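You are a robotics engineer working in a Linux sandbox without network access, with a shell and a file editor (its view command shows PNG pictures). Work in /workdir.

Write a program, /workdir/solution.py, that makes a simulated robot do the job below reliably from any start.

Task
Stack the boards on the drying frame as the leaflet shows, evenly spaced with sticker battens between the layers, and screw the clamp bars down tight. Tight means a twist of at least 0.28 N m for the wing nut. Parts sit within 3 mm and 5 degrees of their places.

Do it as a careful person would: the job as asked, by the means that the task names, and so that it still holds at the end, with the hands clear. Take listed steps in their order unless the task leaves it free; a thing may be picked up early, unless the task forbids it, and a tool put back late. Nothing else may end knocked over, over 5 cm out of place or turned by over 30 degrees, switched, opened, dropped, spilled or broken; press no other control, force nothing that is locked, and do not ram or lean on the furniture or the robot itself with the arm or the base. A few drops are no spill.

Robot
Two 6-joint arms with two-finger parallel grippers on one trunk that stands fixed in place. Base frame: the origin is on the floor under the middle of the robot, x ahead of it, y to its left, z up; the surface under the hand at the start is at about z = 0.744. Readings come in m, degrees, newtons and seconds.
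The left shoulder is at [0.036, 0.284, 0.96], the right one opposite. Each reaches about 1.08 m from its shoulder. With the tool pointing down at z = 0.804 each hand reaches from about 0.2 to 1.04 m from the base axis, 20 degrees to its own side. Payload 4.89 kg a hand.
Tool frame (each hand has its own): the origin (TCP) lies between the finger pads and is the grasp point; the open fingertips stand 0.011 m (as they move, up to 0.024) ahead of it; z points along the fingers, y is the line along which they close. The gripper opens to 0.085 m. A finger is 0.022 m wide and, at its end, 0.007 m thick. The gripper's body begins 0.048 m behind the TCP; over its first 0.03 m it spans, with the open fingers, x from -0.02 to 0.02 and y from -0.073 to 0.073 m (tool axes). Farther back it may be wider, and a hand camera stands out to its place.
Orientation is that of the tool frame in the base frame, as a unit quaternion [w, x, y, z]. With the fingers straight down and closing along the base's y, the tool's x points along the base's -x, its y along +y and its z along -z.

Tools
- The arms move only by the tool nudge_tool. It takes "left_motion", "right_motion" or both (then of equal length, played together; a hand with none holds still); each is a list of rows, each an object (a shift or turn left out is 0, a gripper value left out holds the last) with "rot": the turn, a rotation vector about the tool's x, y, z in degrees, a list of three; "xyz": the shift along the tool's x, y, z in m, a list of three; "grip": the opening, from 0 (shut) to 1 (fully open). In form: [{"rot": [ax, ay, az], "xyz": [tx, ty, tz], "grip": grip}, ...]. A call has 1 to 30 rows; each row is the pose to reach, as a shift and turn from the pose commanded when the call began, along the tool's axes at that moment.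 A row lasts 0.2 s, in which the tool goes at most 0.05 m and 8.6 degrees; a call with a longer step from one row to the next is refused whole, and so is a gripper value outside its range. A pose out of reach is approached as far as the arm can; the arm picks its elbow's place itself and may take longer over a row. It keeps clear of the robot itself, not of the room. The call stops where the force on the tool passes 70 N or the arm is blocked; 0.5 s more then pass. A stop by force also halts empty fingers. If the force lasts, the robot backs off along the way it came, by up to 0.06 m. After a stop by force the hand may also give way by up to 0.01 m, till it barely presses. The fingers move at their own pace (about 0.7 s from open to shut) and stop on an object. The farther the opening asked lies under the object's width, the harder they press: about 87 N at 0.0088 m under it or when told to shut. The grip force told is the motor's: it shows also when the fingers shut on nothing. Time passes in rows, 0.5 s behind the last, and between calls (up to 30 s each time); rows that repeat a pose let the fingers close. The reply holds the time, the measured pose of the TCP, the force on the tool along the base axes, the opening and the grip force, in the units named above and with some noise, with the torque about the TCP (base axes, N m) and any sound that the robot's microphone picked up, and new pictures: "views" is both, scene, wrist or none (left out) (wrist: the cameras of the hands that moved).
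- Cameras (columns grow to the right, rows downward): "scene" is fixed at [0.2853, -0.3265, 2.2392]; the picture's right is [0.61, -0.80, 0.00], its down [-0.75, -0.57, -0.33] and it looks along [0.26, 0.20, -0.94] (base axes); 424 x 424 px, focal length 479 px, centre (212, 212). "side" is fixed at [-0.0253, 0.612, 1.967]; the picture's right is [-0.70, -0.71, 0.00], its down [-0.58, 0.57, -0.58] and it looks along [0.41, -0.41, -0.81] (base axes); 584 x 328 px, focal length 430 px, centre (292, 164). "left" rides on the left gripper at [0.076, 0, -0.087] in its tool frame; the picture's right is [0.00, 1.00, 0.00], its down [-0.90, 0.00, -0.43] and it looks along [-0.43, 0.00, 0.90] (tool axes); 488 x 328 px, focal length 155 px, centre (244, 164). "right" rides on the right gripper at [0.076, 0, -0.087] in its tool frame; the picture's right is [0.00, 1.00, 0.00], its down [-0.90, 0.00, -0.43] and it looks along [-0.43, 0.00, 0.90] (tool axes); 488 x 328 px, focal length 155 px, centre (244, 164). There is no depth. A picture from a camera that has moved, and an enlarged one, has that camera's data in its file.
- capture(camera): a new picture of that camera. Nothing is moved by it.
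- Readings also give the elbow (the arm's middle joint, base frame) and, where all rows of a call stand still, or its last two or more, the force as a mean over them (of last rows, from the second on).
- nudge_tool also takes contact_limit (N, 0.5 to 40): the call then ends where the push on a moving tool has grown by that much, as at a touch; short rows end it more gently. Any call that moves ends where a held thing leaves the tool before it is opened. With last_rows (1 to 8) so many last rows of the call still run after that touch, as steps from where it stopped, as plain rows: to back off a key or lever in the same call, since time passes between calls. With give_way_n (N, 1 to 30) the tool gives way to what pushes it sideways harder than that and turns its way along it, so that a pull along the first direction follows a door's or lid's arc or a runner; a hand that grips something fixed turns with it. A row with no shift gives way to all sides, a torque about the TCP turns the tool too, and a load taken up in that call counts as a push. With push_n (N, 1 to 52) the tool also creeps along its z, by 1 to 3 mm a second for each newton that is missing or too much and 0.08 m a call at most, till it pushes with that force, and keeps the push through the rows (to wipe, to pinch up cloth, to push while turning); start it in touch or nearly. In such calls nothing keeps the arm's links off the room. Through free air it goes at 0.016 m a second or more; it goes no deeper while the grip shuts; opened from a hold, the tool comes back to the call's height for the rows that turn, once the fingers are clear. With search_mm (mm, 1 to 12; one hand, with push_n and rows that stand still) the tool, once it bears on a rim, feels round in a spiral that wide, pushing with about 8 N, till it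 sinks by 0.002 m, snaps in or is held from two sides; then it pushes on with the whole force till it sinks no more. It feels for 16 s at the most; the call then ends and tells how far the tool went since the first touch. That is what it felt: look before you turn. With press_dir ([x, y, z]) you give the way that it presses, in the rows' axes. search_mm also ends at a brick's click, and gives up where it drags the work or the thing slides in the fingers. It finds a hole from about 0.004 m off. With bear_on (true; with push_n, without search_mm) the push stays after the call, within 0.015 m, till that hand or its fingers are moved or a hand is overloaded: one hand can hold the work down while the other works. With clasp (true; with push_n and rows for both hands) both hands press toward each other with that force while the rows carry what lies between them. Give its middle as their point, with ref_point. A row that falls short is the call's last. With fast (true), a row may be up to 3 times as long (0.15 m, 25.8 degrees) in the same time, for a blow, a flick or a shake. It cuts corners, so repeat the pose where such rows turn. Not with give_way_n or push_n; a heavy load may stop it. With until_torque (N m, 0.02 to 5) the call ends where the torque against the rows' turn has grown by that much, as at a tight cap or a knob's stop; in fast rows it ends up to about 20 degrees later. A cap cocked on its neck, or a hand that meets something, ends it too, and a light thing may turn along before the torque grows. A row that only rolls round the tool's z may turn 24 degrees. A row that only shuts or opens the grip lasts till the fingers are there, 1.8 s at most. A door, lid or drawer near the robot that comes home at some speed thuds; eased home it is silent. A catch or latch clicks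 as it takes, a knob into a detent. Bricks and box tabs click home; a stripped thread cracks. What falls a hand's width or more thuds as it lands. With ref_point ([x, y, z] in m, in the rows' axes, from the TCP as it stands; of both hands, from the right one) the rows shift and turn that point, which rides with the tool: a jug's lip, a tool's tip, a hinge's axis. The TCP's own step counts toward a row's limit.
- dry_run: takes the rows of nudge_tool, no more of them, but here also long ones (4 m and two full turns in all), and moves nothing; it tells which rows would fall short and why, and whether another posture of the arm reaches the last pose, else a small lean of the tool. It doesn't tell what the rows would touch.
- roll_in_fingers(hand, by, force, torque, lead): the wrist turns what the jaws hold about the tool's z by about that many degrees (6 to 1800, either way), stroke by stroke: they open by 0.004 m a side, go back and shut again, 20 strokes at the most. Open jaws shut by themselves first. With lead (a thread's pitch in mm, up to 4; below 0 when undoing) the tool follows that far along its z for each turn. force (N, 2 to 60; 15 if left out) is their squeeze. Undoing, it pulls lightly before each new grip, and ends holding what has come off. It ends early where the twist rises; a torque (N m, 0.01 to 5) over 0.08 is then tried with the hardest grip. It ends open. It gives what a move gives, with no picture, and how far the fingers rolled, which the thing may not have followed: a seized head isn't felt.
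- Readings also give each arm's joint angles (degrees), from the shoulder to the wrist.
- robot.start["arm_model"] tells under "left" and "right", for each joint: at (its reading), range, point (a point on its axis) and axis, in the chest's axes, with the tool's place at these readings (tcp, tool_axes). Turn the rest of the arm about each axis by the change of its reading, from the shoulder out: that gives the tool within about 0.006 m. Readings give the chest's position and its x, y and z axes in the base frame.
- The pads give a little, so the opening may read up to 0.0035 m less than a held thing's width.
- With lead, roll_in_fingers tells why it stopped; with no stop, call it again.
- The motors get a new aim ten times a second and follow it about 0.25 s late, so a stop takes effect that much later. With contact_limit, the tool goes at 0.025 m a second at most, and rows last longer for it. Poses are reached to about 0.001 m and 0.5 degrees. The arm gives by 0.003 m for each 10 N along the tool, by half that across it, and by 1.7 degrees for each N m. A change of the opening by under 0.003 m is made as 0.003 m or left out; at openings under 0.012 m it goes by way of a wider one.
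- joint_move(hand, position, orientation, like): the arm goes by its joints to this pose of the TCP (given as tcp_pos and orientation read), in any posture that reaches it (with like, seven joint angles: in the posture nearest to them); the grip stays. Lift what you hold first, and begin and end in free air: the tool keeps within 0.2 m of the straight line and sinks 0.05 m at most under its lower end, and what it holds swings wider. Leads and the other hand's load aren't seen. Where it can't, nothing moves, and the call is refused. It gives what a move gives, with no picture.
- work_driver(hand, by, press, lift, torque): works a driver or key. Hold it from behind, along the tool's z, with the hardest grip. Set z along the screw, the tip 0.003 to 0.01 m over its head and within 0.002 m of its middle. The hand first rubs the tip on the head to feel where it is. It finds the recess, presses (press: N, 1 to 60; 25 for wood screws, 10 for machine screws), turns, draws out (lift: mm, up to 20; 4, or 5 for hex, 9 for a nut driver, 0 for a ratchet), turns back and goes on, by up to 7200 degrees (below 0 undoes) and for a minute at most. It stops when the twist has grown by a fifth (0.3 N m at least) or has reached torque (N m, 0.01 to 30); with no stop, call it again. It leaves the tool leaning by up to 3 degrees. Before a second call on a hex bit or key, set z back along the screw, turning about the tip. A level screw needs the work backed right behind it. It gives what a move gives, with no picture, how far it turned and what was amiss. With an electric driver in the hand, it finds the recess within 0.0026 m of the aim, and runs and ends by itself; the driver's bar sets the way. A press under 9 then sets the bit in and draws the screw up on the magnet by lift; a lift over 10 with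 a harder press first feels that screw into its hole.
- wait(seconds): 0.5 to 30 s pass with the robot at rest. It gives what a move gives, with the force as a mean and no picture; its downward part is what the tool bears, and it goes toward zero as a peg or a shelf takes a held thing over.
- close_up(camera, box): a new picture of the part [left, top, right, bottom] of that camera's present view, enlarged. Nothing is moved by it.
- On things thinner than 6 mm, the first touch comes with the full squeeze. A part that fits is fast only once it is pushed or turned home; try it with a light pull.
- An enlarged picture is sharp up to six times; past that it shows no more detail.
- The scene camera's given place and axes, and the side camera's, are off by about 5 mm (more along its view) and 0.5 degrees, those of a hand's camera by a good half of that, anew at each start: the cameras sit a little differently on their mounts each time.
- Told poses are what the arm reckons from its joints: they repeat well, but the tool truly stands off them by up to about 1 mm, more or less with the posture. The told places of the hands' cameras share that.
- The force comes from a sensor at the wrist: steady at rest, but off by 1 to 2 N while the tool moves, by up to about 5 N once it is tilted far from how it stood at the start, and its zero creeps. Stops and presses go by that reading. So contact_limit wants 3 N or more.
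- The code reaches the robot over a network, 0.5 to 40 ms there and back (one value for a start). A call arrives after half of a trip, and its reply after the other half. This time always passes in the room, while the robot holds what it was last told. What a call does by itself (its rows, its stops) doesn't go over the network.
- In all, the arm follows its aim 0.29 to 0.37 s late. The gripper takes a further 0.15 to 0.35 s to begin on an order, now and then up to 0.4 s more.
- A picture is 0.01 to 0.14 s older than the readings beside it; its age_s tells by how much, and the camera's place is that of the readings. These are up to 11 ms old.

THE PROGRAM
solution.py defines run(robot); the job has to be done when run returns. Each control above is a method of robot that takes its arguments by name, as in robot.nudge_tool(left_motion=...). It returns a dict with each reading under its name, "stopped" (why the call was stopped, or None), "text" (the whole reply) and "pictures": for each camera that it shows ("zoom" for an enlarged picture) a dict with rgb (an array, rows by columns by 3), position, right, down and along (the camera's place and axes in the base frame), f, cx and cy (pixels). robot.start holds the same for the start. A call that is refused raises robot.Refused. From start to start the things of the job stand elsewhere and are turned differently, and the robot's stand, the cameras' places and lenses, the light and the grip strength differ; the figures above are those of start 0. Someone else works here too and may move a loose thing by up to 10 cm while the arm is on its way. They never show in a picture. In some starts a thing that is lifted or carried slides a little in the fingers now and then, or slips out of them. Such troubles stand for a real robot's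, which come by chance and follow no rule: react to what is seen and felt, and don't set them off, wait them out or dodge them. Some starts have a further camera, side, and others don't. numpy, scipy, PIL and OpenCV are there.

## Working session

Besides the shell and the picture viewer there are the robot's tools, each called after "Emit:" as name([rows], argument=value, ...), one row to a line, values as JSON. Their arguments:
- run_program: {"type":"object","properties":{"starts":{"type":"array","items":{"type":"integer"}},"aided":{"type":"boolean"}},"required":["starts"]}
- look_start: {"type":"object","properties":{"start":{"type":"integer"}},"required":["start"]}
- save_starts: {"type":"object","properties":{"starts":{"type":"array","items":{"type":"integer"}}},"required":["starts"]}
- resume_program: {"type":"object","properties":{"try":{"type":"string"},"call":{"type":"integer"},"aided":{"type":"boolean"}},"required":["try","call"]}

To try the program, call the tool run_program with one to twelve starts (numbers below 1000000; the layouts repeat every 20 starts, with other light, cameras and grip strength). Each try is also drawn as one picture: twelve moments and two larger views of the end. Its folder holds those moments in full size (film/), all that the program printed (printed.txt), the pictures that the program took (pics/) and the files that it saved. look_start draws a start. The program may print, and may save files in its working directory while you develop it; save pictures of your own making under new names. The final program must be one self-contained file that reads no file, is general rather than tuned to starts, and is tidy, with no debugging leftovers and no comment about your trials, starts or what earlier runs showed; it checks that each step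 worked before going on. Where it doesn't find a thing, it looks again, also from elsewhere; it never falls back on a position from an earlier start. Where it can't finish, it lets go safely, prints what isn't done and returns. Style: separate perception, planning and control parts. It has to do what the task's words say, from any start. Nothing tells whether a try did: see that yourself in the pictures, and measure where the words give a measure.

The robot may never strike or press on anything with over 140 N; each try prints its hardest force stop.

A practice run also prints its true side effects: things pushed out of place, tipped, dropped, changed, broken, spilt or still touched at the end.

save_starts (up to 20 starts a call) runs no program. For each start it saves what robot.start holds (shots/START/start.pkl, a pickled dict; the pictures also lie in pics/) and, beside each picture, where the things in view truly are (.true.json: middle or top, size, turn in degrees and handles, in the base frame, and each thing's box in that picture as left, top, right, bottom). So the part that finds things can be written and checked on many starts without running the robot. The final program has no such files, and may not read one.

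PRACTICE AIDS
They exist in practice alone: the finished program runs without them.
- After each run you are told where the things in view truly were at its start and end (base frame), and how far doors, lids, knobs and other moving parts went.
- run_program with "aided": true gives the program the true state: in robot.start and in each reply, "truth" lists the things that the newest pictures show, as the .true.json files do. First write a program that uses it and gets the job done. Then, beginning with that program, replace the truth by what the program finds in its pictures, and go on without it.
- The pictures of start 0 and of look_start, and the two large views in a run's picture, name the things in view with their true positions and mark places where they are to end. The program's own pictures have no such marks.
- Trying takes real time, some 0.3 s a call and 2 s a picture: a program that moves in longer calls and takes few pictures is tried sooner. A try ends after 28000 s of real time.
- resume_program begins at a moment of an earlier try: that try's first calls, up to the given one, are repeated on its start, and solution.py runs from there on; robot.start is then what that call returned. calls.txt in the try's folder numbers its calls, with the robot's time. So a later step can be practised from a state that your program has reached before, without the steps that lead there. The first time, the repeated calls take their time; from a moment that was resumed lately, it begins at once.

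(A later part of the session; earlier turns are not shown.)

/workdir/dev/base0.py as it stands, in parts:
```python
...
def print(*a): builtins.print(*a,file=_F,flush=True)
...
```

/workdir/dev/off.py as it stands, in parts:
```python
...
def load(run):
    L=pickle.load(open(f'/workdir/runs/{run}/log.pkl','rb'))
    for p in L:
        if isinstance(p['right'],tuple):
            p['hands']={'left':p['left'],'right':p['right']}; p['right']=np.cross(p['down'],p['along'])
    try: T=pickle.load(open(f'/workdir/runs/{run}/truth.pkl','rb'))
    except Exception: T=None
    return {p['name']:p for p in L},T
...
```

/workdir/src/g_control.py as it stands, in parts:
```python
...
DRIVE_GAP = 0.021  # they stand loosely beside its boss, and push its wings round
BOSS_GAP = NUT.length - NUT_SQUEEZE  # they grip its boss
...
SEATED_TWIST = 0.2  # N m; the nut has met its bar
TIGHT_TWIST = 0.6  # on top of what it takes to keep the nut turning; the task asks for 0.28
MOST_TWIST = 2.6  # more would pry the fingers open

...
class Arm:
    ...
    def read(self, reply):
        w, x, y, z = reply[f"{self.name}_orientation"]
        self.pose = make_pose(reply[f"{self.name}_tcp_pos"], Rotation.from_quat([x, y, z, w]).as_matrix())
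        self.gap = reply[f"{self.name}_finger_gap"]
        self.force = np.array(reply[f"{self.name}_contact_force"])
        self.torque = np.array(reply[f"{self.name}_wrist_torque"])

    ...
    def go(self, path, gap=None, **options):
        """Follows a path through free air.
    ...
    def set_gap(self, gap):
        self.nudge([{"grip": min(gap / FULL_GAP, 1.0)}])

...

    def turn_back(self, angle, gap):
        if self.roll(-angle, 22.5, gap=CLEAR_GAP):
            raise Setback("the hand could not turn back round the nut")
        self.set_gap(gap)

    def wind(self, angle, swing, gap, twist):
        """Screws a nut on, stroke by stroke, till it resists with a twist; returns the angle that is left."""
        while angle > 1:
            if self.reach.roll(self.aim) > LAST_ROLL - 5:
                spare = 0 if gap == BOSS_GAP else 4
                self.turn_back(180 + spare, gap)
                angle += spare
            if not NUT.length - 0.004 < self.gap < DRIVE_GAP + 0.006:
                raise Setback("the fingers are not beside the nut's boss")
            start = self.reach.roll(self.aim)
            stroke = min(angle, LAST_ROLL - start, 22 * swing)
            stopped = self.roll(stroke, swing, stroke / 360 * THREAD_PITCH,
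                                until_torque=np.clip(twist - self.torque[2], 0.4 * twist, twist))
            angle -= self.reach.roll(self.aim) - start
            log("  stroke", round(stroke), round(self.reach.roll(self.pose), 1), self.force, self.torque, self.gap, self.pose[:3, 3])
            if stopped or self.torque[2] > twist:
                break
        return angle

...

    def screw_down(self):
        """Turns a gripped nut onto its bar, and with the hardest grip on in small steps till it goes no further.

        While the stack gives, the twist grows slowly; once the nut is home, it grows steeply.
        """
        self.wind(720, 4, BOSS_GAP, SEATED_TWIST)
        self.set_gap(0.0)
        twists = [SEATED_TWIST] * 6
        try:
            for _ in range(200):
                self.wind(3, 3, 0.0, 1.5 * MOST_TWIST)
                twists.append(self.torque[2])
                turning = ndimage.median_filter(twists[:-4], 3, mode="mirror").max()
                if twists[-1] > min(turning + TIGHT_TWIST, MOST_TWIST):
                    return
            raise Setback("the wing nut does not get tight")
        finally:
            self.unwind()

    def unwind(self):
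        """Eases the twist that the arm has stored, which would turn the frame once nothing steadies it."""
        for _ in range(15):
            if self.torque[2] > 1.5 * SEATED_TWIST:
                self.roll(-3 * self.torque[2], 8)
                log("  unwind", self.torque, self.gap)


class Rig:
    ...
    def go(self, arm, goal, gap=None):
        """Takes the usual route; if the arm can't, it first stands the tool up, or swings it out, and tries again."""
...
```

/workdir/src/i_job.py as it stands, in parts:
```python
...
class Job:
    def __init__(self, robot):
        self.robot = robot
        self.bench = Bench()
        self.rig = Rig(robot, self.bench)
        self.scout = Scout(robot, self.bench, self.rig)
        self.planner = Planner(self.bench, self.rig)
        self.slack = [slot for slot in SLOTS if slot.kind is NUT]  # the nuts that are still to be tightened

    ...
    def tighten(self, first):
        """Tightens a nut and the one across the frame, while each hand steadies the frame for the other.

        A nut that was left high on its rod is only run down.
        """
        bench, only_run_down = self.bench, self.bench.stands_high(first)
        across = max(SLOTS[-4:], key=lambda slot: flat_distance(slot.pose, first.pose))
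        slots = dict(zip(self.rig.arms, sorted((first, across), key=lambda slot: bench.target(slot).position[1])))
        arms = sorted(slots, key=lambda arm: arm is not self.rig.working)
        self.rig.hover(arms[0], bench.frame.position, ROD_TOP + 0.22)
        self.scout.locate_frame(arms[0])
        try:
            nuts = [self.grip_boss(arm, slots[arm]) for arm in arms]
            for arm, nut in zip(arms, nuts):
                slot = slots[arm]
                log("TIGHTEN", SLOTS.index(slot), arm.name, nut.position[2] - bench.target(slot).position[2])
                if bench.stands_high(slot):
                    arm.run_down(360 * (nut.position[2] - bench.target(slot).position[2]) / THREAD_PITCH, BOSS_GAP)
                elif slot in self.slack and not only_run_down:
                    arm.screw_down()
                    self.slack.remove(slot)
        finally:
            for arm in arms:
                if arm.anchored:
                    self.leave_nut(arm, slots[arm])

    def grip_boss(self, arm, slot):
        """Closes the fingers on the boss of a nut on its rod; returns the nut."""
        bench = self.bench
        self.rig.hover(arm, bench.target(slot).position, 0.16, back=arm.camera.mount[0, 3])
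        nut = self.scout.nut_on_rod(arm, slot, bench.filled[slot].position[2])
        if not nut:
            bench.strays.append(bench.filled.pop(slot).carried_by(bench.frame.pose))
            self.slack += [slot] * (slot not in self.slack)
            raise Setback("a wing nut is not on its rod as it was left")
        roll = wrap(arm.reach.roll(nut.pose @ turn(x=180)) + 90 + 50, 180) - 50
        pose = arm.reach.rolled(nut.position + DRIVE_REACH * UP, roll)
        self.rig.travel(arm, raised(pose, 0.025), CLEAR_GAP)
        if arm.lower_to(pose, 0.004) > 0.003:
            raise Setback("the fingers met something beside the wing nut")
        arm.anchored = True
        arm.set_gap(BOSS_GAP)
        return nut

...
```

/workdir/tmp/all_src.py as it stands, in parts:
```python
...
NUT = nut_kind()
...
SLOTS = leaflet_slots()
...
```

View /workdir/tmp/a.png

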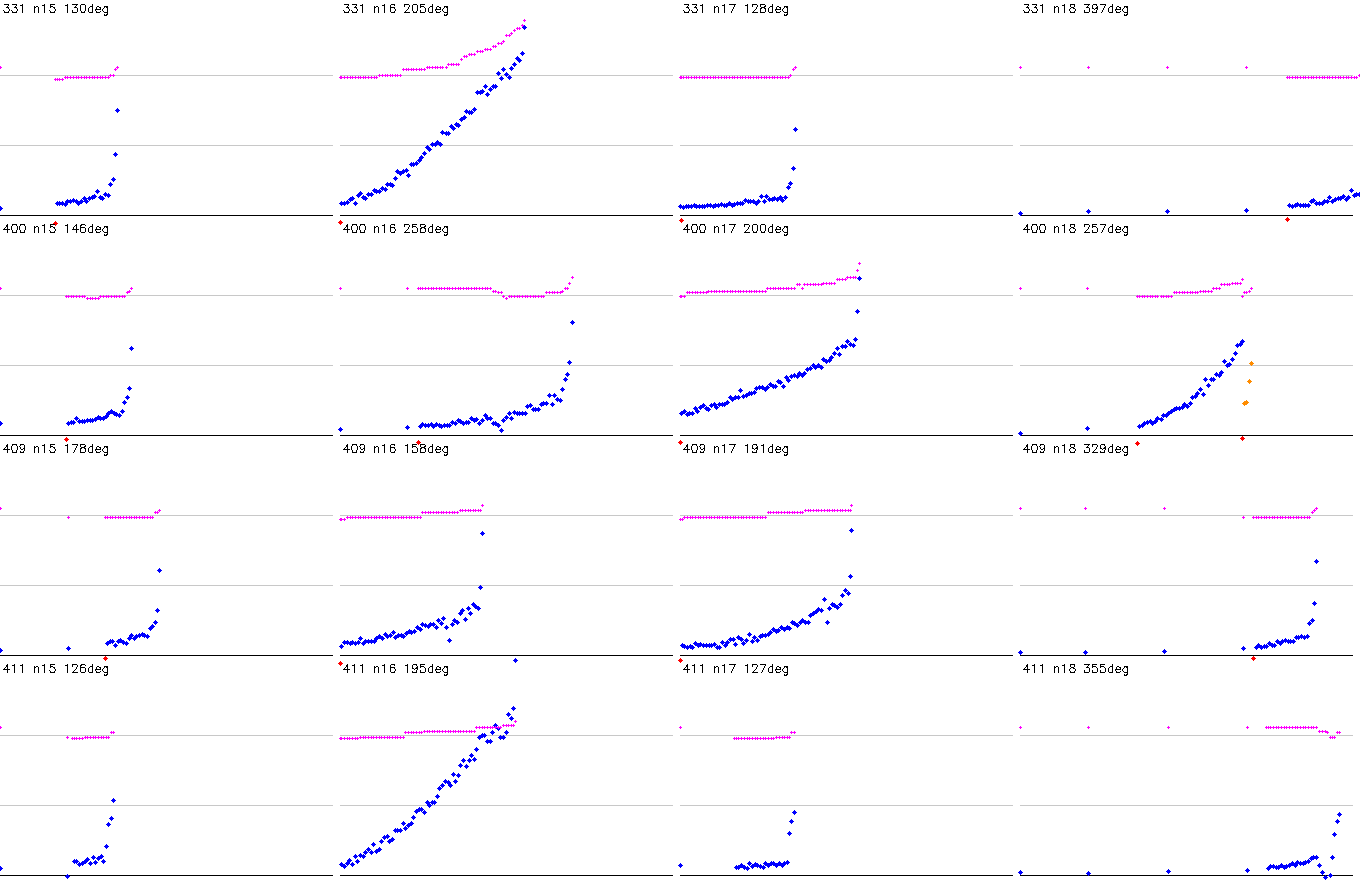

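```bash
cd /workdir && python3 - <<'E'
import pickle
s,R=pickle.load(open('runs/043_start400/rec.pkl','rb'))
for i in range(914,922):
    n,k,q=R[i]
    print(i+1,n,str(k)[:330]); print('    ',q['left_joint angles'],q['left_wrist_torque'],q['left_finger_gap'],q['stopped'])
print(R[917][2]['text'][:600])
E
grep -a "out of reach" runs/04[0-3]*/out.txt | cut -c1-260 | head -20
```

```text
915 nudge_tool {'left_motion': [{'rot': [0, 0, 3.0], 'xyz': [0, 0, 1.0416666666666666e-05]}], 'until_torque': np.float64(2.7300000000000004)}
     [23.8, 19.7, 0.0, 100.6, 120.5, 90.1, -76.8] [-0.68, -0.41, 1.28] 0.0187 None
916 nudge_tool {'left_motion': [{'rot': [0, 0, 3.0], 'xyz': [0, 0, 1.0416666666666666e-05]}], 'until_torque': np.float64(2.62)}
     [23.8, 19.8, 0.0, 100.4, 120.2, 90.0, -80.0] [-0.22, -0.19, 1.3] 0.0187 None
917 nudge_tool {'left_motion': [{'rot': [0, 0, 3.0], 'xyz': [0, 0, 1.0416666666666666e-05]}], 'until_torque': np.float64(2.6000000000000005)}
     [23.8, 19.7, 0.0, 100.5, 120.5, 90.1, -82.7] [-0.3, -0.17, 1.33] 0.0192 None
918 nudge_tool {'left_motion': [{'grip': np.float64(0.6376470588235293)}, {'rot': [0, 0, -20.444444444444443], 'xyz': [0, 0, 0.0]}, {'rot': [0, 0, -40.888888888888886], 'xyz': [0, 0, 0.0]}, {'rot': [0, 0, -61.333333333333336], 'xyz': [0, 0, 0.0]}, {'rot': [0, 0, -81.77777777777777], 'xyz': [0, 0, 0.0]}, {'rot': [0, 0, -102.22222222222223], 'xy
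     [23.8, 19.7, 0.0, 100.6, 120.6, 90.2, -81.8] [-0.04, -0.06, -0.03] 0.054 None
919 nudge_tool {'left_motion': [{'grip': np.float64(0.6376470588235293)}]}
     [23.8, 19.7, 0.0, 100.6, 120.6, 90.2, -81.8] [-0.03, -0.03, -0.02] 0.054 None
920 nudge_tool {'left_motion': [{'xyz': [0.0, -2.220446049250313e-16, -0.009333333333333416], 'rot': [0.0, 0.0, 0.0]}, {'xyz': [0.0, 0.0, -0.01866666666666672], 'rot': [0.0, 0.0, 0.0]}, {'xyz': [2.7755575615628914e-17, -1.1102230246251565e-16, -0.028000000000000136], 'rot': [0.0, 0.0, 0.0]}, {'xyz': [2.7755575615628914e-17, -1.1102230246251565
     [24.0, 17.8, 0.0, 98.5, 116.6, 90.2, -81.6] [-0.07, 0.03, -0.04] 0.054 None
921 nudge_tool {'right_motion': [{'grip': np.float64(0.6376470588235293)}]}
     [24.0, 17.8, 0.0, 98.5, 116.6, 90.2, -81.6] [-0.04, 0.05, -0.04] 0.054 None
922 nudge_tool {'right_motion': [{'xyz': [0.0, 0.0, -0.009333333333333305], 'rot': [0.0, 0.0, 0.0]}, {'xyz': [0.0, 0.0, -0.01866666666666672], 'rot': [0.0, 0.0, 0.0]}, {'xyz': [0.0, 0.0, -0.028000000000000025], 'rot': [0.0, 0.0, 0.0]}, {'xyz': [0.0, 0.0, -0.028000000000000025], 'rot': [0.0, 0.0, 0.0]}]}
     [24.0, 17.8, 0.0, 98.5, 116.6, 90.2, -81.6] [-0.1, 0.04, -0.05] 0.054 None
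clock: 1693.6
left_tcp_pos: [0.5395, 0.0625, 0.9214]
left_orientation: [0.002, 0.796, 0.605, 0.003]
left_contact_force: [-0.5, 0.3, -0.4]
left_wrist_torque: [-0.04, -0.06, -0.03]
left_finger_gap: 0.054
left_gripper_force: 0.1
left_joint angles: [23.8, 19.7, 0.0, 100.6, 120.6, 90.2, -81.8]
left_elbow: [0.1878, 0.3559, 1.3601]
left hand out of reach, approached as far as the arm can: row 1 (row 1: the arm can't take that pose from this posture; short by 0.0 m and 3.0 degrees)
right_tcp_pos: [0.77, -0.1359, 0.9218]
right_orientation: [-0.002, -0.674, 0.739, 0.001]
right_contact_force: [0.2, -1.1,
runs/040_start409/out.txt:[539 978s]     ~ right hand out of reach, approached as far as the arm can: row 6 (row 6: the arm would meet the other arm; short by 0.028 m and 0.0 degrees)
runs/042_start409/out.txt:[545 996s]     ~ right hand out of reach, approached as far as the arm can: row 6 (row 6: the arm would meet the other arm; short by 0.028 m and 0.0 degrees)
runs/043_start400/out.txt:[918 1694s]     ~ left hand out of reach, approached as far as the arm can: row 1 (row 1: the arm can't take that pose from this posture; short by 0.0 m and 3.0 degrees)
runs/043_start409/out.txt:[555 1012s]     ~ right hand out of reach, approached as far as the arm can: row 6 (row 6: the arm would meet the other arm; short by 0.028 m and 0.0 degrees)
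```

```bash
cd /workdir && cp -r src tmp/src_043 && python3 - <<'E'
def sub(f,a,b):
    s=open(f).read(); assert s.count(a)==1,(f,a,s.count(a)); open(f,'w').write(s.replace(a,b))
g='src/g_control.py'; j='src/i_job.py'
sub(g,"MOST_TWIST = 2.6  #","MOST_TWIST = 3.0  #")
sub(g,'''    def turn_back(self, angle, gap):
        if self.roll''','''    def turn_back(self, angle, gap):
        self.unwind()
        if self.roll''')
sub(g,'''            if not NUT.length - 0.004 < self.gap < DRIVE_GAP + 0.006:''','''            if self.torque[2] < TIGHT_TWIST and not NUT.length - 0.004 < self.gap < DRIVE_GAP + 0.006:''')
sub(g,'''    def screw_down(self):
        """Turns a gripped nut onto its bar, and with the hardest grip on in small steps till it goes no further.

        While the stack gives, the twist grows slowly; once the nut is home, it grows steeply.
        """
        self.wind(720, 4, BOSS_GAP, SEATED_TWIST)
        self.set_gap(0.0)
        twists = [SEATED_TWIST] * 6
''','''    def screw_down(self, twists):
        """Turns a gripped nut onto its bar, and with the hardest grip on in small steps till it goes no further.

        While the stack gives, the twist grows slowly; once the nut is home, it grows steeply. Each step's twist
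        is added to those felt on this nut so far.
        """
        self.wind(720, 4, BOSS_GAP, SEATED_TWIST)
        self.set_gap(0.0)
''')
sub(g,'''ndimage.median_filter(twists[:-4], 3, mode="mirror").max()''','''ndimage.median_filter([SEATED_TWIST] * 3 + twists[:-4], 3, mode="mirror").max()''')
sub(g,'''"""Eases the twist that the arm has stored, which would turn the frame once nothing steadies it."""''','''"""Eases the twist that the arm has stored, which would jerk the hand or the frame round on letting go."""''')
sub(j,'''self.slack = [slot for slot in SLOTS if slot.kind is NUT]  # the nuts that are still to be tightened''','''self.slack = {slot: [] for slot in SLOTS if slot.kind is NUT}  # nuts yet to be tightened, and twists felt''')
sub(j,'''                    arm.screw_down()
                    self.slack.remove(slot)''','''                    arm.screw_down(self.slack[slot])
                    del self.slack[slot]''')
sub(j,'''self.slack += [slot] * (slot not in self.slack)''','''self.slack[slot] = []''')
E
grep -n "slack" src/*.py | grep -v release_slack | cut -c1-160; dev/build.sh && dev/final.sh tmp/final_check.py
```

```text
src/d_see.py:89:    def merits(self, steps, slack):
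src/d_see.py:90:        """How much contrast the edges would lie on after each step; slack is a share of the reach."""
src/d_see.py:92:        merit = ndimage.gaussian_filter1d(merit, slack * self.reach / self.STEP, axis=1, mode="constant")
src/g_control.py:164:    def let_go(self, slack):
src/g_control.py:166:        self.set_gap(self.gap + 2 * slack)
src/i_job.py:23:        self.slack = {slot: [] for slot in SLOTS if slot.kind is NUT}  # nuts yet to be tightened, and twists felt
src/i_job.py:28:            if not self.bench.open_slots and not self.slack:
src/i_job.py:51:            return self.tighten(max(self.slack, key=self.bench.stands_high))
src/i_job.py:282:                elif slot in self.slack and not only_run_down:
src/i_job.py:283:                    arm.screw_down(self.slack[slot])
src/i_job.py:284:                    del self.slack[slot]
src/i_job.py:297:            self.slack[slot] = []
src/i_job.py:317:        if missing or self.slack:
src/i_job.py:318:            print(f"Not done. Not in place: {', '.join(missing) or 'nothing'}. Wing nuts not tight: {len(self.slack)}.")
python3.13: No module named pyflakes
2409 tmp/final_check.py
```

Emit:
run_program(starts=[421,422,423,424,425,426,427,428,430,432,433,434])

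```text
start 421: the program ran to its end; ended at 2035 s after 1172 calls; force stops 0; side effects: none; picture: runs/044_start421/film.png
truly, at the start (base frame, m): drying frame middle [0.482, 0.153, 0.821], turned -84.0 degrees; dark board middle [0.248, 0.472, 0.75], turned -88.0 degrees; dark board middle [0.538, 0.506, 0.75], turned -83.0 degrees; dark board middle [0.355, -0.262, 0.75], turned -82.0 degrees; sticker batten middle [0.481, -0.201, 0.748], turned -85.0 degrees; sticker batten middle [0.526, -0.169, 0.748], turned -81.0 degrees; orange board middle [0.329, 0.465, 0.75], turned -83.0 degrees; orange board middle [0.464, 0.489, 0.75], turned -83.0 degrees; orange board middle [0.7, 0.558, 0.75], turned -79.0 degrees; sticker batten middle [0.585, -0.181, 0.748], turned -88.0 degrees; sticker batten middle [0.643, -0.174, 0.748], turned -83.0 degrees; pale board middle [0.394, 0.507, 0.75], turned 95.0 degrees; pale board middle [0.616, 0.511, 0.75], turned -81.0 degrees; pale board middle [0.42, -0.216, 0.75], turned -85.0 degrees; clamp bar middle [0.691, -0.125, 0.752], turned 95.0 degrees; clamp bar middle [0.758, -0.135, 0.752], turned -77.0 degrees
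truly, at the end (base frame, m): drying frame middle [0.48, 0.154, 0.821], turned -85.0 degrees; dark board middle [0.542, 0.16, 0.796], turned 95.0 degrees; dark board middle [0.48, 0.154, 0.796], turned -85.0 degrees; dark board middle [0.418, 0.148, 0.796], turned -86.0 degrees; sticker batten middle [0.49, 0.045, 0.812], turned 5.0 degrees; sticker batten middle [0.49, 0.044, 0.844], turned 5.0 degrees; orange board middle [0.418, 0.149, 0.828], turned -85.0 degrees; orange board middle [0.48, 0.154, 0.828], turned -85.0 degrees; orange board middle [0.542, 0.159, 0.828], turned -85.0 degrees; sticker batten middle [0.471, 0.264, 0.844], turned 5.0 degrees; sticker batten middle [0.472, 0.264, 0.812], turned 5.0 degrees; pale board middle [0.48, 0.154, 0.86], turned 95.0 degrees; pale board middle [0.542, 0.159, 0.86], turned -85.0 degrees; pale board middle [0.419, 0.149, 0.86], turned -86.0 degrees; clamp bar middle [0.489, 0.045, 0.88], turned -175.0 degrees; clamp bar middle [0.47, 0.263, 0.88], turned 5.0 degrees
Setback: the dark board has turned in the fingers
Setback: the dark board has turned in the fingers
Setback: the sticker batten slipped out of the fingers
Setback: the pale board slipped out of the fingers
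The stack is built and all wing nuts are tight.

start 422: the program ran to its end; ended at 1827 s after 1011 calls; force stops 0; side effects: none; picture: runs/044_start422/film.png
truly, at the start (base frame, m): drying frame middle [0.667, -0.024, 0.819], turned -91.0 degrees; dark board middle [0.476, 0.349, 0.749], turned -95.0 degrees; dark board middle [0.779, 0.31, 0.749], turned -91.0 degrees; dark board middle [0.458, -0.443, 0.749], turned -93.0 degrees; sticker batten middle [0.603, -0.374, 0.747], turned 86.0 degrees; sticker batten middle [0.675, -0.35, 0.747], turned -92.0 degrees; orange board middle [0.554, 0.375, 0.749], turned 92.0 degrees; orange board middle [0.696, 0.301, 0.749], turned -95.0 degrees; orange board middle [0.931, 0.332, 0.749], turned -93.0 degrees; sticker batten middle [0.724, -0.38, 0.747], turned -89.0 degrees; sticker batten middle [0.772, -0.393, 0.747], turned -92.0 degrees; pale board middle [0.624, 0.295, 0.749], turned -90.0 degrees; pale board middle [0.843, 0.277, 0.749], turned -89.0 degrees; pale board middle [0.53, -0.409, 0.749], turned -87.0 degrees; clamp bar middle [0.824, -0.39, 0.751], turned -92.0 degrees; clamp bar middle [0.881, -0.351, 0.751], turned -91.0 degrees
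truly, at the end (base frame, m): drying frame middle [0.667, -0.024, 0.819], turned -91.0 degrees; dark board middle [0.667, -0.024, 0.794], turned -91.0 degrees; dark board middle [0.606, -0.022, 0.794], turned -91.0 degrees; dark board middle [0.73, -0.025, 0.794], turned -91.0 degrees; sticker batten middle [0.67, 0.086, 0.81], turned 178.0 degrees; sticker batten middle [0.663, -0.134, 0.81], turned 178.0 degrees; orange board middle [0.604, -0.022, 0.826], turned 89.0 degrees; orange board middle [0.666, -0.024, 0.826], turned -91.0 degrees; orange board middle [0.73, -0.025, 0.826], turned -92.0 degrees; sticker batten middle [0.664, -0.133, 0.842], turned -1.0 degrees; sticker batten middle [0.67, 0.087, 0.842], turned -1.0 degrees; pale board middle [0.667, -0.024, 0.858], turned -91.0 degrees; pale board middle [0.605, -0.022, 0.858], turned -92.0 degrees; pale board middle [0.729, -0.025, 0.858], turned -92.0 degrees; clamp bar middle [0.669, 0.086, 0.878], turned -2.0 degrees; clamp bar middle [0.664, -0.134, 0.878], turned 178.0 degrees
The stack is built and all wing nuts are tight.

start 423: the program ran to its end; ended at 1742 s after 995 calls; force stops 0; side effects: none; picture: runs/044_start423/film.png
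truly, at the start (base frame, m): drying frame middle [0.647, 0.017, 0.819], turned -83.0 degrees; dark board middle [0.353, 0.389, 0.748], turned 101.0 degrees; dark board middle [0.667, 0.417, 0.748], turned -83.0 degrees; dark board middle [0.452, -0.394, 0.748], turned -85.0 degrees; sticker batten middle [0.57, -0.314, 0.746], turned -81.0 degrees; sticker batten middle [0.645, -0.302, 0.746], turned -82.0 degrees; orange board middle [0.442, 0.323, 0.748], turned -86.0 degrees; orange board middle [0.604, 0.351, 0.748], turned -86.0 degrees; orange board middle [0.832, 0.418, 0.748], turned -85.0 degrees; sticker batten middle [0.69, -0.307, 0.746], turned -84.0 degrees; sticker batten middle [0.736, -0.276, 0.746], turned -83.0 degrees; pale board middle [0.521, 0.392, 0.748], turned -79.0 degrees; pale board middle [0.764, 0.352, 0.748], turned -80.0 degrees; pale board middle [0.515, -0.382, 0.748], turned -86.0 degrees; clamp bar middle [0.809, -0.322, 0.75], turned -84.0 degrees; clamp bar middle [0.853, -0.215, 0.75], turned 98.0 degrees
truly, at the end (base frame, m): drying frame middle [0.647, 0.017, 0.819], turned -84.0 degrees; dark board middle [0.647, 0.017, 0.794], turned 96.0 degrees; dark board middle [0.585, 0.01, 0.794], turned -84.0 degrees; dark board middle [0.709, 0.024, 0.794], turned -84.0 degrees; sticker batten middle [0.635, 0.126, 0.842], turned 6.0 degrees; sticker batten middle [0.635, 0.127, 0.81], turned 6.0 degrees; orange board middle [0.585, 0.01, 0.826], turned -84.0 degrees; orange board middle [0.646, 0.016, 0.826], turned -84.0 degrees; orange board middle [0.708, 0.023, 0.826], turned -84.0 degrees; sticker batten middle [0.658, -0.092, 0.842], turned -174.0 degrees; sticker batten middle [0.659, -0.092, 0.81], turned -174.0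 degrees; pale board middle [0.584, 0.01, 0.858], turned -84.0 degrees; pale board middle [0.647, 0.017, 0.858], turned -84.0 degrees; pale board middle [0.708, 0.023, 0.858], turned -84.0 degrees; clamp bar middle [0.635, 0.126, 0.878], turned 6.0 degrees; clamp bar middle [0.657, -0.093, 0.877], turned -174.0 degrees
The stack is built and all wing nuts are tight.

start 424: the program ran to its end; ended at 1962 s after 1140 calls; force stops 0; side effects: none; picture: runs/044_start424/film.png
truly, at the start (base frame, m): drying frame middle [0.692, -0.032, 0.814], turned -105.0 degrees; dark board middle [0.53, 0.344, 0.743], turned -102.0 degrees; dark board middle [0.849, 0.293, 0.743], turned -102.0 degrees; dark board middle [0.388, -0.359, 0.743], turned -100.0 degrees; sticker batten middle [0.54, -0.325, 0.741], turned -104.0 degrees; sticker batten middle [0.589, -0.377, 0.741], turned -104.0 degrees; orange board middle [0.619, 0.339, 0.743], turned -108.0 degrees; orange board middle [0.762, 0.283, 0.743], turned -110.0 degrees; orange board middle [0.953, 0.12, 0.743], turned -104.0 degrees; sticker batten middle [0.642, -0.352, 0.741], turned -101.0 degrees; sticker batten middle [0.685, -0.368, 0.741], turned -103.0 degrees; pale board middle [0.688, 0.309, 0.743], turned -102.0 degrees; pale board middle [0.91, 0.264, 0.743], turned -102.0 degrees; pale board middle [0.485, -0.318, 0.743], turned -103.0 degrees; clamp bar middle [0.743, -0.421, 0.745], turned -110.0 degrees; clamp bar middle [0.879, -0.429, 0.745], turned -91.0 degrees
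truly, at the end (base frame, m): drying frame middle [0.691, -0.031, 0.814], turned -106.0 degrees; dark board middle [0.691, -0.031, 0.789], turned -107.0 degrees; dark board middle [0.632, -0.013, 0.789], turned -107.0 degrees; dark board middle [0.752, -0.048, 0.789], turned -106.0 degrees; sticker batten middle [0.723, 0.074, 0.805], turned -16.0 degrees; sticker batten middle [0.722, 0.074, 0.837], turned -17.0 degrees; orange board middle [0.751, -0.049, 0.821], turned -107.0 degrees; orange board middle [0.632, -0.014, 0.821], turned -107.0 degrees; orange board middle [0.692, -0.031, 0.821], turned -106.0 degrees; sticker batten middle [0.66, -0.137, 0.805], turned -16.0 degrees; sticker batten middle [0.661, -0.136, 0.837], turned -16.0 degrees; pale board middle [0.692, -0.031, 0.853], turned -107.0 degrees; pale board middle [0.75, -0.048, 0.853], turned -106.0 degrees; pale board middle [0.632, -0.013, 0.853], turned -107.0 degrees; clamp bar middle [0.661, -0.137, 0.873], turned -16.0 degrees; clamp bar middle [0.722, 0.074, 0.873], turned -17.0 degrees
Setback: the sticker batten slipped out of the fingers
Setback: the sticker batten slipped out of the fingers
The stack is built and all wing nuts are tight.

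start 425: the program ran to its end; ended at 950 s after 426 calls; force stops 0; side effects: none; picture: runs/044_start425/film.png
truly, at the start (base frame, m): drying frame middle [0.631, -0.016, 0.813], turned -79.0 degrees; dark board middle [0.329, 0.285, 0.742], turned -79.0 degrees; dark board middle [0.635, 0.324, 0.742], turned -76.0 degrees; dark board middle [0.481, -0.437, 0.742], turned -72.0 degrees; sticker batten middle [0.646, -0.413, 0.74], turned -77.0 degrees; sticker batten middle [0.69, -0.364, 0.74], turned -79.0 degrees; orange board middle [0.41, 0.278, 0.742], turned -77.0 degrees; orange board middle [0.556, 0.329, 0.742], turned -74.0 degrees; orange board middle [0.764, 0.387, 0.742], turned -82.0 degrees; sticker batten middle [0.73, -0.342, 0.74], turned -77.0 degrees; sticker batten middle [0.783, -0.33, 0.74], turned -77.0 degrees; pale board middle [0.463, 0.323, 0.742], turned -78.0 degrees; pale board middle [0.698, 0.328, 0.742], turned -78.0 degrees; pale board middle [0.573, -0.394, 0.742], turned -76.0 degrees; clamp bar middle [0.832, -0.319, 0.744], turned -79.0 degrees; clamp bar middle [0.87, -0.216, 0.744], turned 103.0 degrees
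truly, at the end (base frame, m): drying frame middle [0.631, -0.016, 0.813], turned -79.0 degrees; dark board middle [0.631, -0.016, 0.788], turned -78.0 degrees; dark board middle [0.571, -0.028, 0.788], turned -79.0 degrees; dark board middle [0.692, -0.004, 0.788], turned -79.0 degrees; sticker batten middle [0.646, -0.413, 0.74], turned -77.0 degrees; sticker batten middle [0.69, -0.364, 0.74], turned -79.0 degrees; orange board middle [0.632, -0.016, 0.82], turned -79.0 degrees; orange board middle [0.556, 0.329, 0.742], turned -74.0 degrees; orange board middle [0.57, -0.028, 0.82], turned -79.0 degrees; sticker batten middle [0.653, -0.123, 0.804], turned -169.0 degrees; sticker batten middle [0.61, 0.092, 0.804], turned 11.0 degrees; pale board middle [0.463, 0.323, 0.742], turned -78.0 degrees; pale board middle [0.698, 0.328, 0.742], turned -78.0 degrees; pale board middle [0.573, -0.394, 0.742], turned -76.0 degrees; clamp bar middle [0.832, -0.319, 0.744], turned -79.0 degrees; clamp bar middle [0.87, -0.216, 0.744], turned 103.0 degrees
Setback: the dark board is no longer where it was
Setback: the orange board is no longer where it was
Giving up: no orange board was found that the fingers can get at
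Not done. Not in place: orange board, sticker batten, sticker batten, pale board, pale board, pale board, clamp bar, clamp bar, wing nut, wing nut, wing nut, wing nut. Wing nuts not tight: 4.

start 426: the program ran to its end; ended at 1965 s after 1090 calls; force stops 0; side effects: none; picture: runs/044_start426/film.png
truly, at the start (base frame, m): drying frame middle [0.491, -0.078, 0.828], turned -94.0 degrees; dark board middle [0.28, 0.268, 0.757], turned -96.0 degrees; dark board middle [0.565, 0.319, 0.757], turned 89.0 degrees; dark board middle [0.28, -0.435, 0.757], turned 89.0 degrees; sticker batten middle [0.416, -0.378, 0.755], turned -95.0 degrees; sticker batten middle [0.469, -0.438, 0.755], turned -94.0 degrees; orange board middle [0.357, 0.309, 0.757], turned -89.0 degrees; orange board middle [0.503, 0.28, 0.757], turned -91.0 degrees; orange board middle [0.726, 0.28, 0.757], turned -97.0 degrees; sticker batten middle [0.526, -0.404, 0.755], turned -91.0 degrees; sticker batten middle [0.574, -0.396, 0.755], turned -91.0 degrees; pale board middle [0.443, 0.31, 0.757], turned -92.0 degrees; pale board middle [0.642, 0.281, 0.757], turned -95.0 degrees; pale board middle [0.354, -0.408, 0.757], turned -92.0 degrees; clamp bar middle [0.635, -0.408, 0.759], turned -95.0 degrees; clamp bar middle [0.698, -0.398, 0.759], turned -91.0 degrees
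truly, at the end (base frame, m): drying frame middle [0.491, -0.078, 0.828], turned -95.0 degrees; dark board middle [0.492, -0.078, 0.803], turned -95.0 degrees; dark board middle [0.553, -0.083, 0.803], turned 85.0 degrees; dark board middle [0.43, -0.073, 0.803], turned 85.0 degrees; sticker batten middle [0.482, -0.188, 0.819], turned -5.0 degrees; sticker batten middle [0.5, 0.032, 0.851], turned -5.0 degrees; orange board middle [0.429, -0.073, 0.835], turned -95.0 degrees; orange board middle [0.491, -0.077, 0.835], turned -95.0 degrees; orange board middle [0.552, -0.083, 0.835], turned -95.0 degrees; sticker batten middle [0.5, 0.031, 0.819], turned -5.0 degrees; sticker batten middle [0.482, -0.187, 0.851], turned -5.0 degrees; pale board middle [0.553, -0.083, 0.867], turned -94.0 degrees; pale board middle [0.429, -0.074, 0.867], turned -95.0 degrees; pale board middle [0.491, -0.079, 0.867], turned -94.0 degrees; clamp bar middle [0.483, -0.188, 0.887], turned -4.0 degrees; clamp bar middle [0.5, 0.031, 0.887], turned -5.0 degrees
Setback: the orange board slipped out of the fingers
Setback: the sticker batten slipped out of the fingers
The stack is built and all wing nuts are tight.

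start 427: the program ran to its end; ended at 1737 s after 972 calls; force stops 0; side effects: none; picture: runs/044_start427/film.png
truly, at the start (base frame, m): drying frame middle [0.662, -0.065, 0.811], turned -90.0 degrees; dark board middle [0.48, 0.334, 0.74], turned -107.0 degrees; dark board middle [0.771, 0.271, 0.74], turned -99.0 degrees; dark board middle [0.358, -0.363, 0.74], turned -98.0 degrees; sticker batten middle [0.504, -0.351, 0.738], turned -103.0 degrees; sticker batten middle [0.549, -0.403, 0.738], turned -103.0 degrees; orange board middle [0.551, 0.3, 0.74], turned -100.0 degrees; orange board middle [0.69, 0.297, 0.74], turned -100.0 degrees; orange board middle [0.936, 0.28, 0.74], turned -99.0 degrees; sticker batten middle [0.604, -0.398, 0.738], turned -96.0 degrees; sticker batten middle [0.671, -0.425, 0.738], turned -99.0 degrees; pale board middle [0.624, 0.287, 0.74], turned -100.0 degrees; pale board middle [0.846, 0.303, 0.74], turned -100.0 degrees; pale board middle [0.44, -0.372, 0.74], turned -101.0 degrees; clamp bar middle [0.732, -0.4, 0.742], turned -98.0 degrees; clamp bar middle [0.781, -0.427, 0.742], turned -100.0 degrees
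truly, at the end (base frame, m): drying frame middle [0.662, -0.065, 0.811], turned -91.0 degrees; dark board middle [0.662, -0.065, 0.786], turned -91.0 degrees; dark board middle [0.6, -0.064, 0.786], turned -90.0 degrees; dark board middle [0.724, -0.067, 0.786], turned -91.0 degrees; sticker batten middle [0.661, -0.175, 0.802], turned 179.0 degrees; sticker batten middle [0.661, -0.175, 0.834], turned 179.0 degrees; orange board middle [0.6, -0.065, 0.818], turned -91.0 degrees; orange board middle [0.661, -0.066, 0.818], turned -91.0 degrees; orange board middle [0.725, -0.066, 0.818], turned -91.0 degrees; sticker batten middle [0.664, 0.045, 0.802], turned -1.0 degrees; sticker batten middle [0.664, 0.045, 0.833], turned -1.0 degrees; pale board middle [0.662, -0.066, 0.849], turned -91.0 degrees; pale board middle [0.725, -0.066, 0.85], turned -91.0 degrees; pale board middle [0.6, -0.065, 0.849], turned -91.0 degrees; clamp bar middle [0.661, -0.176, 0.87], turned 179.0 degrees; clamp bar middle [0.664, 0.045, 0.869], turned -1.0 degrees
Setback: the clamp bar is no longer where it was
Setback: the wing nut has turned in the fingers
The stack is built and all wing nuts are tight.

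start 428: the program ran to its end; ended at 1915 s after 1059 calls; force stops 0; side effects: none; picture: runs/044_start428/film.png
truly, at the start (base frame, m): drying frame middle [0.518, 0.0, 0.81], turned -98.0 degrees; dark board middle [0.306, 0.356, 0.739], turned -93.0 degrees; dark board middle [0.607, 0.338, 0.739], turned -91.0 degrees; dark board middle [0.244, -0.346, 0.739], turned -93.0 degrees; sticker batten middle [0.39, -0.313, 0.737], turned -92.0 degrees; sticker batten middle [0.461, -0.319, 0.737], turned -89.0 degrees; orange board middle [0.387, 0.359, 0.739], turned -92.0 degrees; orange board middle [0.522, 0.392, 0.739], turned -94.0 degrees; orange board middle [0.755, 0.308, 0.739], turned -95.0 degrees; sticker batten middle [0.513, -0.312, 0.737], turned -93.0 degrees; sticker batten middle [0.554, -0.341, 0.737], turned -95.0 degrees; pale board middle [0.452, 0.368, 0.739], turned -93.0 degrees; pale board middle [0.679, 0.339, 0.739], turned -92.0 degrees; pale board middle [0.322, -0.338, 0.739], turned -89.0 degrees; clamp bar middle [0.618, -0.331, 0.741], turned -94.0 degrees; clamp bar middle [0.737, -0.311, 0.741], turned -78.0 degrees
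truly, at the end (base frame, m): drying frame middle [0.517, 0.001, 0.81], turned -99.0 degrees; dark board middle [0.579, -0.008, 0.785], turned -99.0 degrees; dark board middle [0.518, 0.001, 0.785], turned -99.0 degrees; dark board middle [0.456, 0.011, 0.785], turned -99.0 degrees; sticker batten middle [0.499, -0.107, 0.833], turned -9.0 degrees; sticker batten middle [0.534, 0.11, 0.801], turned -9.0 degrees; orange board middle [0.517, 0.001, 0.817], turned -99.0 degrees; orange board middle [0.578, -0.008, 0.817], turned -99.0 degrees; orange board middle [0.457, 0.01, 0.817], turned -99.0 degrees; sticker batten middle [0.501, -0.108, 0.801], turned -9.0 degrees; sticker batten middle [0.534, 0.11, 0.833], turned -9.0 degrees; pale board middle [0.517, 0.002, 0.849], turned -99.0 degrees; pale board middle [0.455, 0.012, 0.849], turned -100.0 degrees; pale board middle [0.578, -0.008, 0.849], turned -99.0 degrees; clamp bar middle [0.5, -0.108, 0.869], turned -9.0 degrees; clamp bar middle [0.534, 0.11, 0.869], turned -9.0 degrees
The stack is built and all wing nuts are tight.

start 430: the program ran to its end; ended at 2045 s after 1129 calls; force stops 0; side effects: none; picture: runs/044_start430/film.png
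truly, at the start (base frame, m): drying frame middle [0.593, 0.067, 0.816], turned -101.0 degrees; dark board middle [0.467, 0.448, 0.746], turned -102.0 degrees; dark board middle [0.756, 0.404, 0.746], turned -103.0 degrees; dark board middle [0.34, -0.212, 0.746], turned -96.0 degrees; sticker batten middle [0.476, -0.259, 0.744], turned 81.0 degrees; sticker batten middle [0.533, -0.241, 0.744], turned -98.0 degrees; orange board middle [0.537, 0.408, 0.746], turned -98.0 degrees; orange board middle [0.68, 0.392, 0.746], turned -101.0 degrees; orange board middle [0.901, 0.329, 0.746], turned -102.0 degrees; sticker batten middle [0.578, -0.299, 0.744], turned -102.0 degrees; sticker batten middle [0.632, -0.286, 0.744], turned -101.0 degrees; pale board middle [0.607, 0.406, 0.746], turned -101.0 degrees; pale board middle [0.815, 0.266, 0.746], turned -104.0 degrees; pale board middle [0.403, -0.257, 0.746], turned -101.0 degrees; clamp bar middle [0.693, -0.278, 0.748], turned -100.0 degrees; clamp bar middle [0.755, -0.278, 0.748], turned 77.0 degrees
truly, at the end (base frame, m): drying frame middle [0.593, 0.067, 0.816], turned -101.0 degrees; dark board middle [0.593, 0.067, 0.791], turned -101.0 degrees; dark board middle [0.532, 0.079, 0.791], turned -101.0 degrees; dark board middle [0.654, 0.055, 0.791], turned -101.0 degrees; sticker batten middle [0.614, 0.175, 0.807], turned 169.0 degrees; sticker batten middle [0.571, -0.041, 0.807], turned -11.0 degrees; orange board middle [0.593, 0.067, 0.823], turned -101.0 degrees; orange board middle [0.653, 0.055, 0.823], turned -101.0 degrees; orange board middle [0.532, 0.079, 0.823], turned -101.0 degrees; sticker batten middle [0.614, 0.175, 0.839], turned -11.0 degrees; sticker batten middle [0.571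, -0.041, 0.839], turned -11.0 degrees; pale board middle [0.53, 0.078, 0.855], turned -102.0 degrees; pale board middle [0.592, 0.066, 0.855], turned -101.0 degrees; pale board middle [0.653, 0.055, 0.855], turned -101.0 degrees; clamp bar middle [0.572, -0.042, 0.875], turned -11.0 degrees; clamp bar middle [0.614, 0.174, 0.875], turned 169.0 degrees
The stack is built and all wing nuts are tight.

start 432: the program ran to its end; ended at 1827 s after 1036 calls; force stops 0; side effects: none; picture: runs/044_start432/film.png
truly, at the start (base frame, m): drying frame middle [0.673, -0.009, 0.827], turned -99.0 degrees; dark board middle [0.519, 0.426, 0.756], turned -97.0 degrees; dark board middle [0.796, 0.297, 0.756], turned -98.0 degrees; dark board middle [0.4, -0.342, 0.756], turned -92.0 degrees; sticker batten middle [0.559, -0.309, 0.754], turned -96.0 degrees; sticker batten middle [0.604, -0.311, 0.754], turned -98.0 degrees; orange board middle [0.574, 0.36, 0.756], turned -97.0 degrees; orange board middle [0.718, 0.312, 0.756], turned -92.0 degrees; orange board middle [0.939, 0.365, 0.756], turned -96.0 degrees; sticker batten middle [0.657, -0.317, 0.754], turned -96.0 degrees; sticker batten middle [0.718, -0.332, 0.754], turned -96.0 degrees; pale board middle [0.64, 0.343, 0.756], turned -99.0 degrees; pale board middle [0.866, 0.307, 0.756], turned -97.0 degrees; pale board middle [0.494, -0.349, 0.756], turned -97.0 degrees; clamp bar middle [0.77, -0.358, 0.758], turned -101.0 degrees; clamp bar middle [0.858, -0.293, 0.758], turned -95.0 degrees
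truly, at the end (base frame, m): drying frame middle [0.672, -0.009, 0.827], turned -100.0 degrees; dark board middle [0.672, -0.009, 0.802], turned -99.0 degrees; dark board middle [0.61, 0.001, 0.802], turned -99.0 degrees; dark board middle [0.734, -0.019, 0.802], turned -100.0 degrees; sticker batten middle [0.654, -0.118, 0.849], turned -9.0 degrees; sticker batten middle [0.69, 0.099, 0.818], turned -9.0 degrees; orange board middle [0.61, 0.001, 0.834], turned -100.0 degrees; orange board middle [0.672, -0.01, 0.834], turned -100.0 degrees; orange board middle [0.734, -0.02, 0.834], turned -99.0 degrees; sticker batten middle [0.654, -0.118, 0.818], turned -9.0 degrees; sticker batten middle [0.691, 0.098, 0.85], turned -10.0 degrees; pale board middle [0.673, -0.01, 0.865], turned -99.0 degrees; pale board middle [0.611, 0.001, 0.865], turned -100.0 degrees; pale board middle [0.733, -0.021, 0.865], turned -100.0 degrees; clamp bar middle [0.69, 0.099, 0.885], turned -10.0 degrees; clamp bar middle [0.654, -0.118, 0.885], turned -9.0 degrees
Setback: the dark board is no longer where it was
The stack is built and all wing nuts are tight.

start 433: the program ran to its end; ended at 1816 s after 998 calls; force stops 0; side effects: none; picture: runs/044_start433/film.png
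truly, at the start (base frame, m): drying frame middle [0.546, -0.006, 0.818], turned -92.0 degrees; dark board middle [0.349, 0.335, 0.747], turned -87.0 degrees; dark board middle [0.656, 0.346, 0.747], turned -90.0 degrees; dark board middle [0.327, -0.372, 0.747], turned -98.0 degrees; sticker batten middle [0.485, -0.322, 0.745], turned -91.0 degrees; sticker batten middle [0.536, -0.355, 0.745], turned -92.0 degrees; orange board middle [0.436, 0.342, 0.747], turned -96.0 degrees; orange board middle [0.578, 0.324, 0.747], turned 87.0 degrees; orange board middle [0.826, 0.297, 0.747], turned -88.0 degrees; sticker batten middle [0.584, -0.337, 0.745], turned -92.0 degrees; sticker batten middle [0.638, -0.325, 0.745], turned -88.0 degrees; pale board middle [0.51, 0.363, 0.747], turned -90.0 degrees; pale board middle [0.734, 0.312, 0.747], turned -95.0 degrees; pale board middle [0.415, -0.327, 0.747], turned -96.0 degrees; clamp bar middle [0.706, -0.221, 0.749], turned -92.0 degrees; clamp bar middle [0.759, -0.336, 0.749], turned -91.0 degrees
truly, at the end (base frame, m): drying frame middle [0.545, -0.006, 0.818], turned -92.0 degrees; dark board middle [0.545, -0.006, 0.793], turned -93.0 degrees; dark board middle [0.483, -0.003, 0.793], turned -92.0 degrees; dark board middle [0.609, -0.008, 0.793], turned -92.0 degrees; sticker batten middle [0.541, -0.116, 0.809], turned -2.0 degrees; sticker batten middle [0.55, 0.104, 0.841], turned -2.0 degrees; orange board middle [0.483, -0.003, 0.825], turned -92.0 degrees; orange board middle [0.545, -0.006, 0.825], turned 88.0 degrees; orange board middle [0.607, -0.008, 0.825], turned -92.0 degrees; sticker batten middle [0.541, -0.116, 0.841], turned -2.0 degrees; sticker batten middle [0.55, 0.105, 0.809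], turned -2.0 degrees; pale board middle [0.483, -0.002, 0.856], turned -92.0 degrees; pale board middle [0.545, -0.005, 0.856], turned -92.0 degrees; pale board middle [0.607, -0.009, 0.856], turned -92.0 degrees; clamp bar middle [0.541, -0.116, 0.876], turned -2.0 degrees; clamp bar middle [0.549, 0.104, 0.876], turned -2.0 degrees
Setback: the orange board is no longer where it was
The stack is built and all wing nuts are tight.

start 434: the program ran to its end; ended at 1974 s after 1123 calls; force stops 0; side effects: none; picture: runs/044_start434/film.png
truly, at the start (base frame, m): drying frame middle [0.621, 0.027, 0.826], turned -86.0 degrees; dark board middle [0.402, 0.343, 0.755], turned -95.0 degrees; dark board middle [0.709, 0.378, 0.755], turned -88.0 degrees; dark board middle [0.366, -0.294, 0.755], turned -96.0 degrees; sticker batten middle [0.516, -0.326, 0.753], turned -94.0 degrees; sticker batten middle [0.575, -0.284, 0.753], turned -92.0 degrees; orange board middle [0.499, 0.487, 0.755], turned -94.0 degrees; orange board middle [0.626, 0.392, 0.755], turned -93.0 degrees; orange board middle [0.848, 0.368, 0.755], turned -95.0 degrees; sticker batten middle [0.635, -0.297, 0.753], turned -93.0 degrees; sticker batten middle [0.687, -0.3, 0.753], turned -93.0 degrees; pale board middle [0.56, 0.36, 0.755], turned -93.0 degrees; pale board middle [0.783, 0.371, 0.755], turned -93.0 degrees; pale board middle [0.445, -0.329, 0.755], turned -90.0 degrees; clamp bar middle [0.733, -0.288, 0.757], turned -94.0 degrees; clamp bar middle [0.919, -0.292, 0.757], turned -112.0 degrees
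truly, at the end (base frame, m): drying frame middle [0.621, 0.027, 0.826], turned -86.0 degrees; dark board middle [0.621, 0.027, 0.801], turned -86.0 degrees; dark board middle [0.558, 0.022, 0.801], turned -86.0 degrees; dark board middle [0.682, 0.031, 0.801], turned -86.0 degrees; sticker batten middle [0.612, 0.137, 0.848], turned 4.0 degrees; sticker batten middle [0.629, -0.083, 0.817], turned -175.0 degrees; orange board middle [0.684, 0.031, 0.832], turned -86.0 degrees; orange board middle [0.62, 0.027, 0.832], turned -86.0 degrees; orange board middle [0.558, 0.022, 0.832], turned -86.0 degrees; sticker batten middle [0.613, 0.136, 0.816], turned 5.0 degrees; sticker batten middle [0.628, -0.083, 0.848], turned 4.0 degrees; pale board middle [0.62, 0.026, 0.864], turned -86.0 degrees; pale board middle [0.559, 0.023, 0.864], turned -86.0 degrees; pale board middle [0.682, 0.031, 0.864], turned -86.0 degrees; clamp bar middle [0.628, -0.082, 0.884], turned -176.0 degrees; clamp bar middle [0.612, 0.136, 0.884], turned 4.0 degrees
The stack is built and all wing nuts are tight.
```

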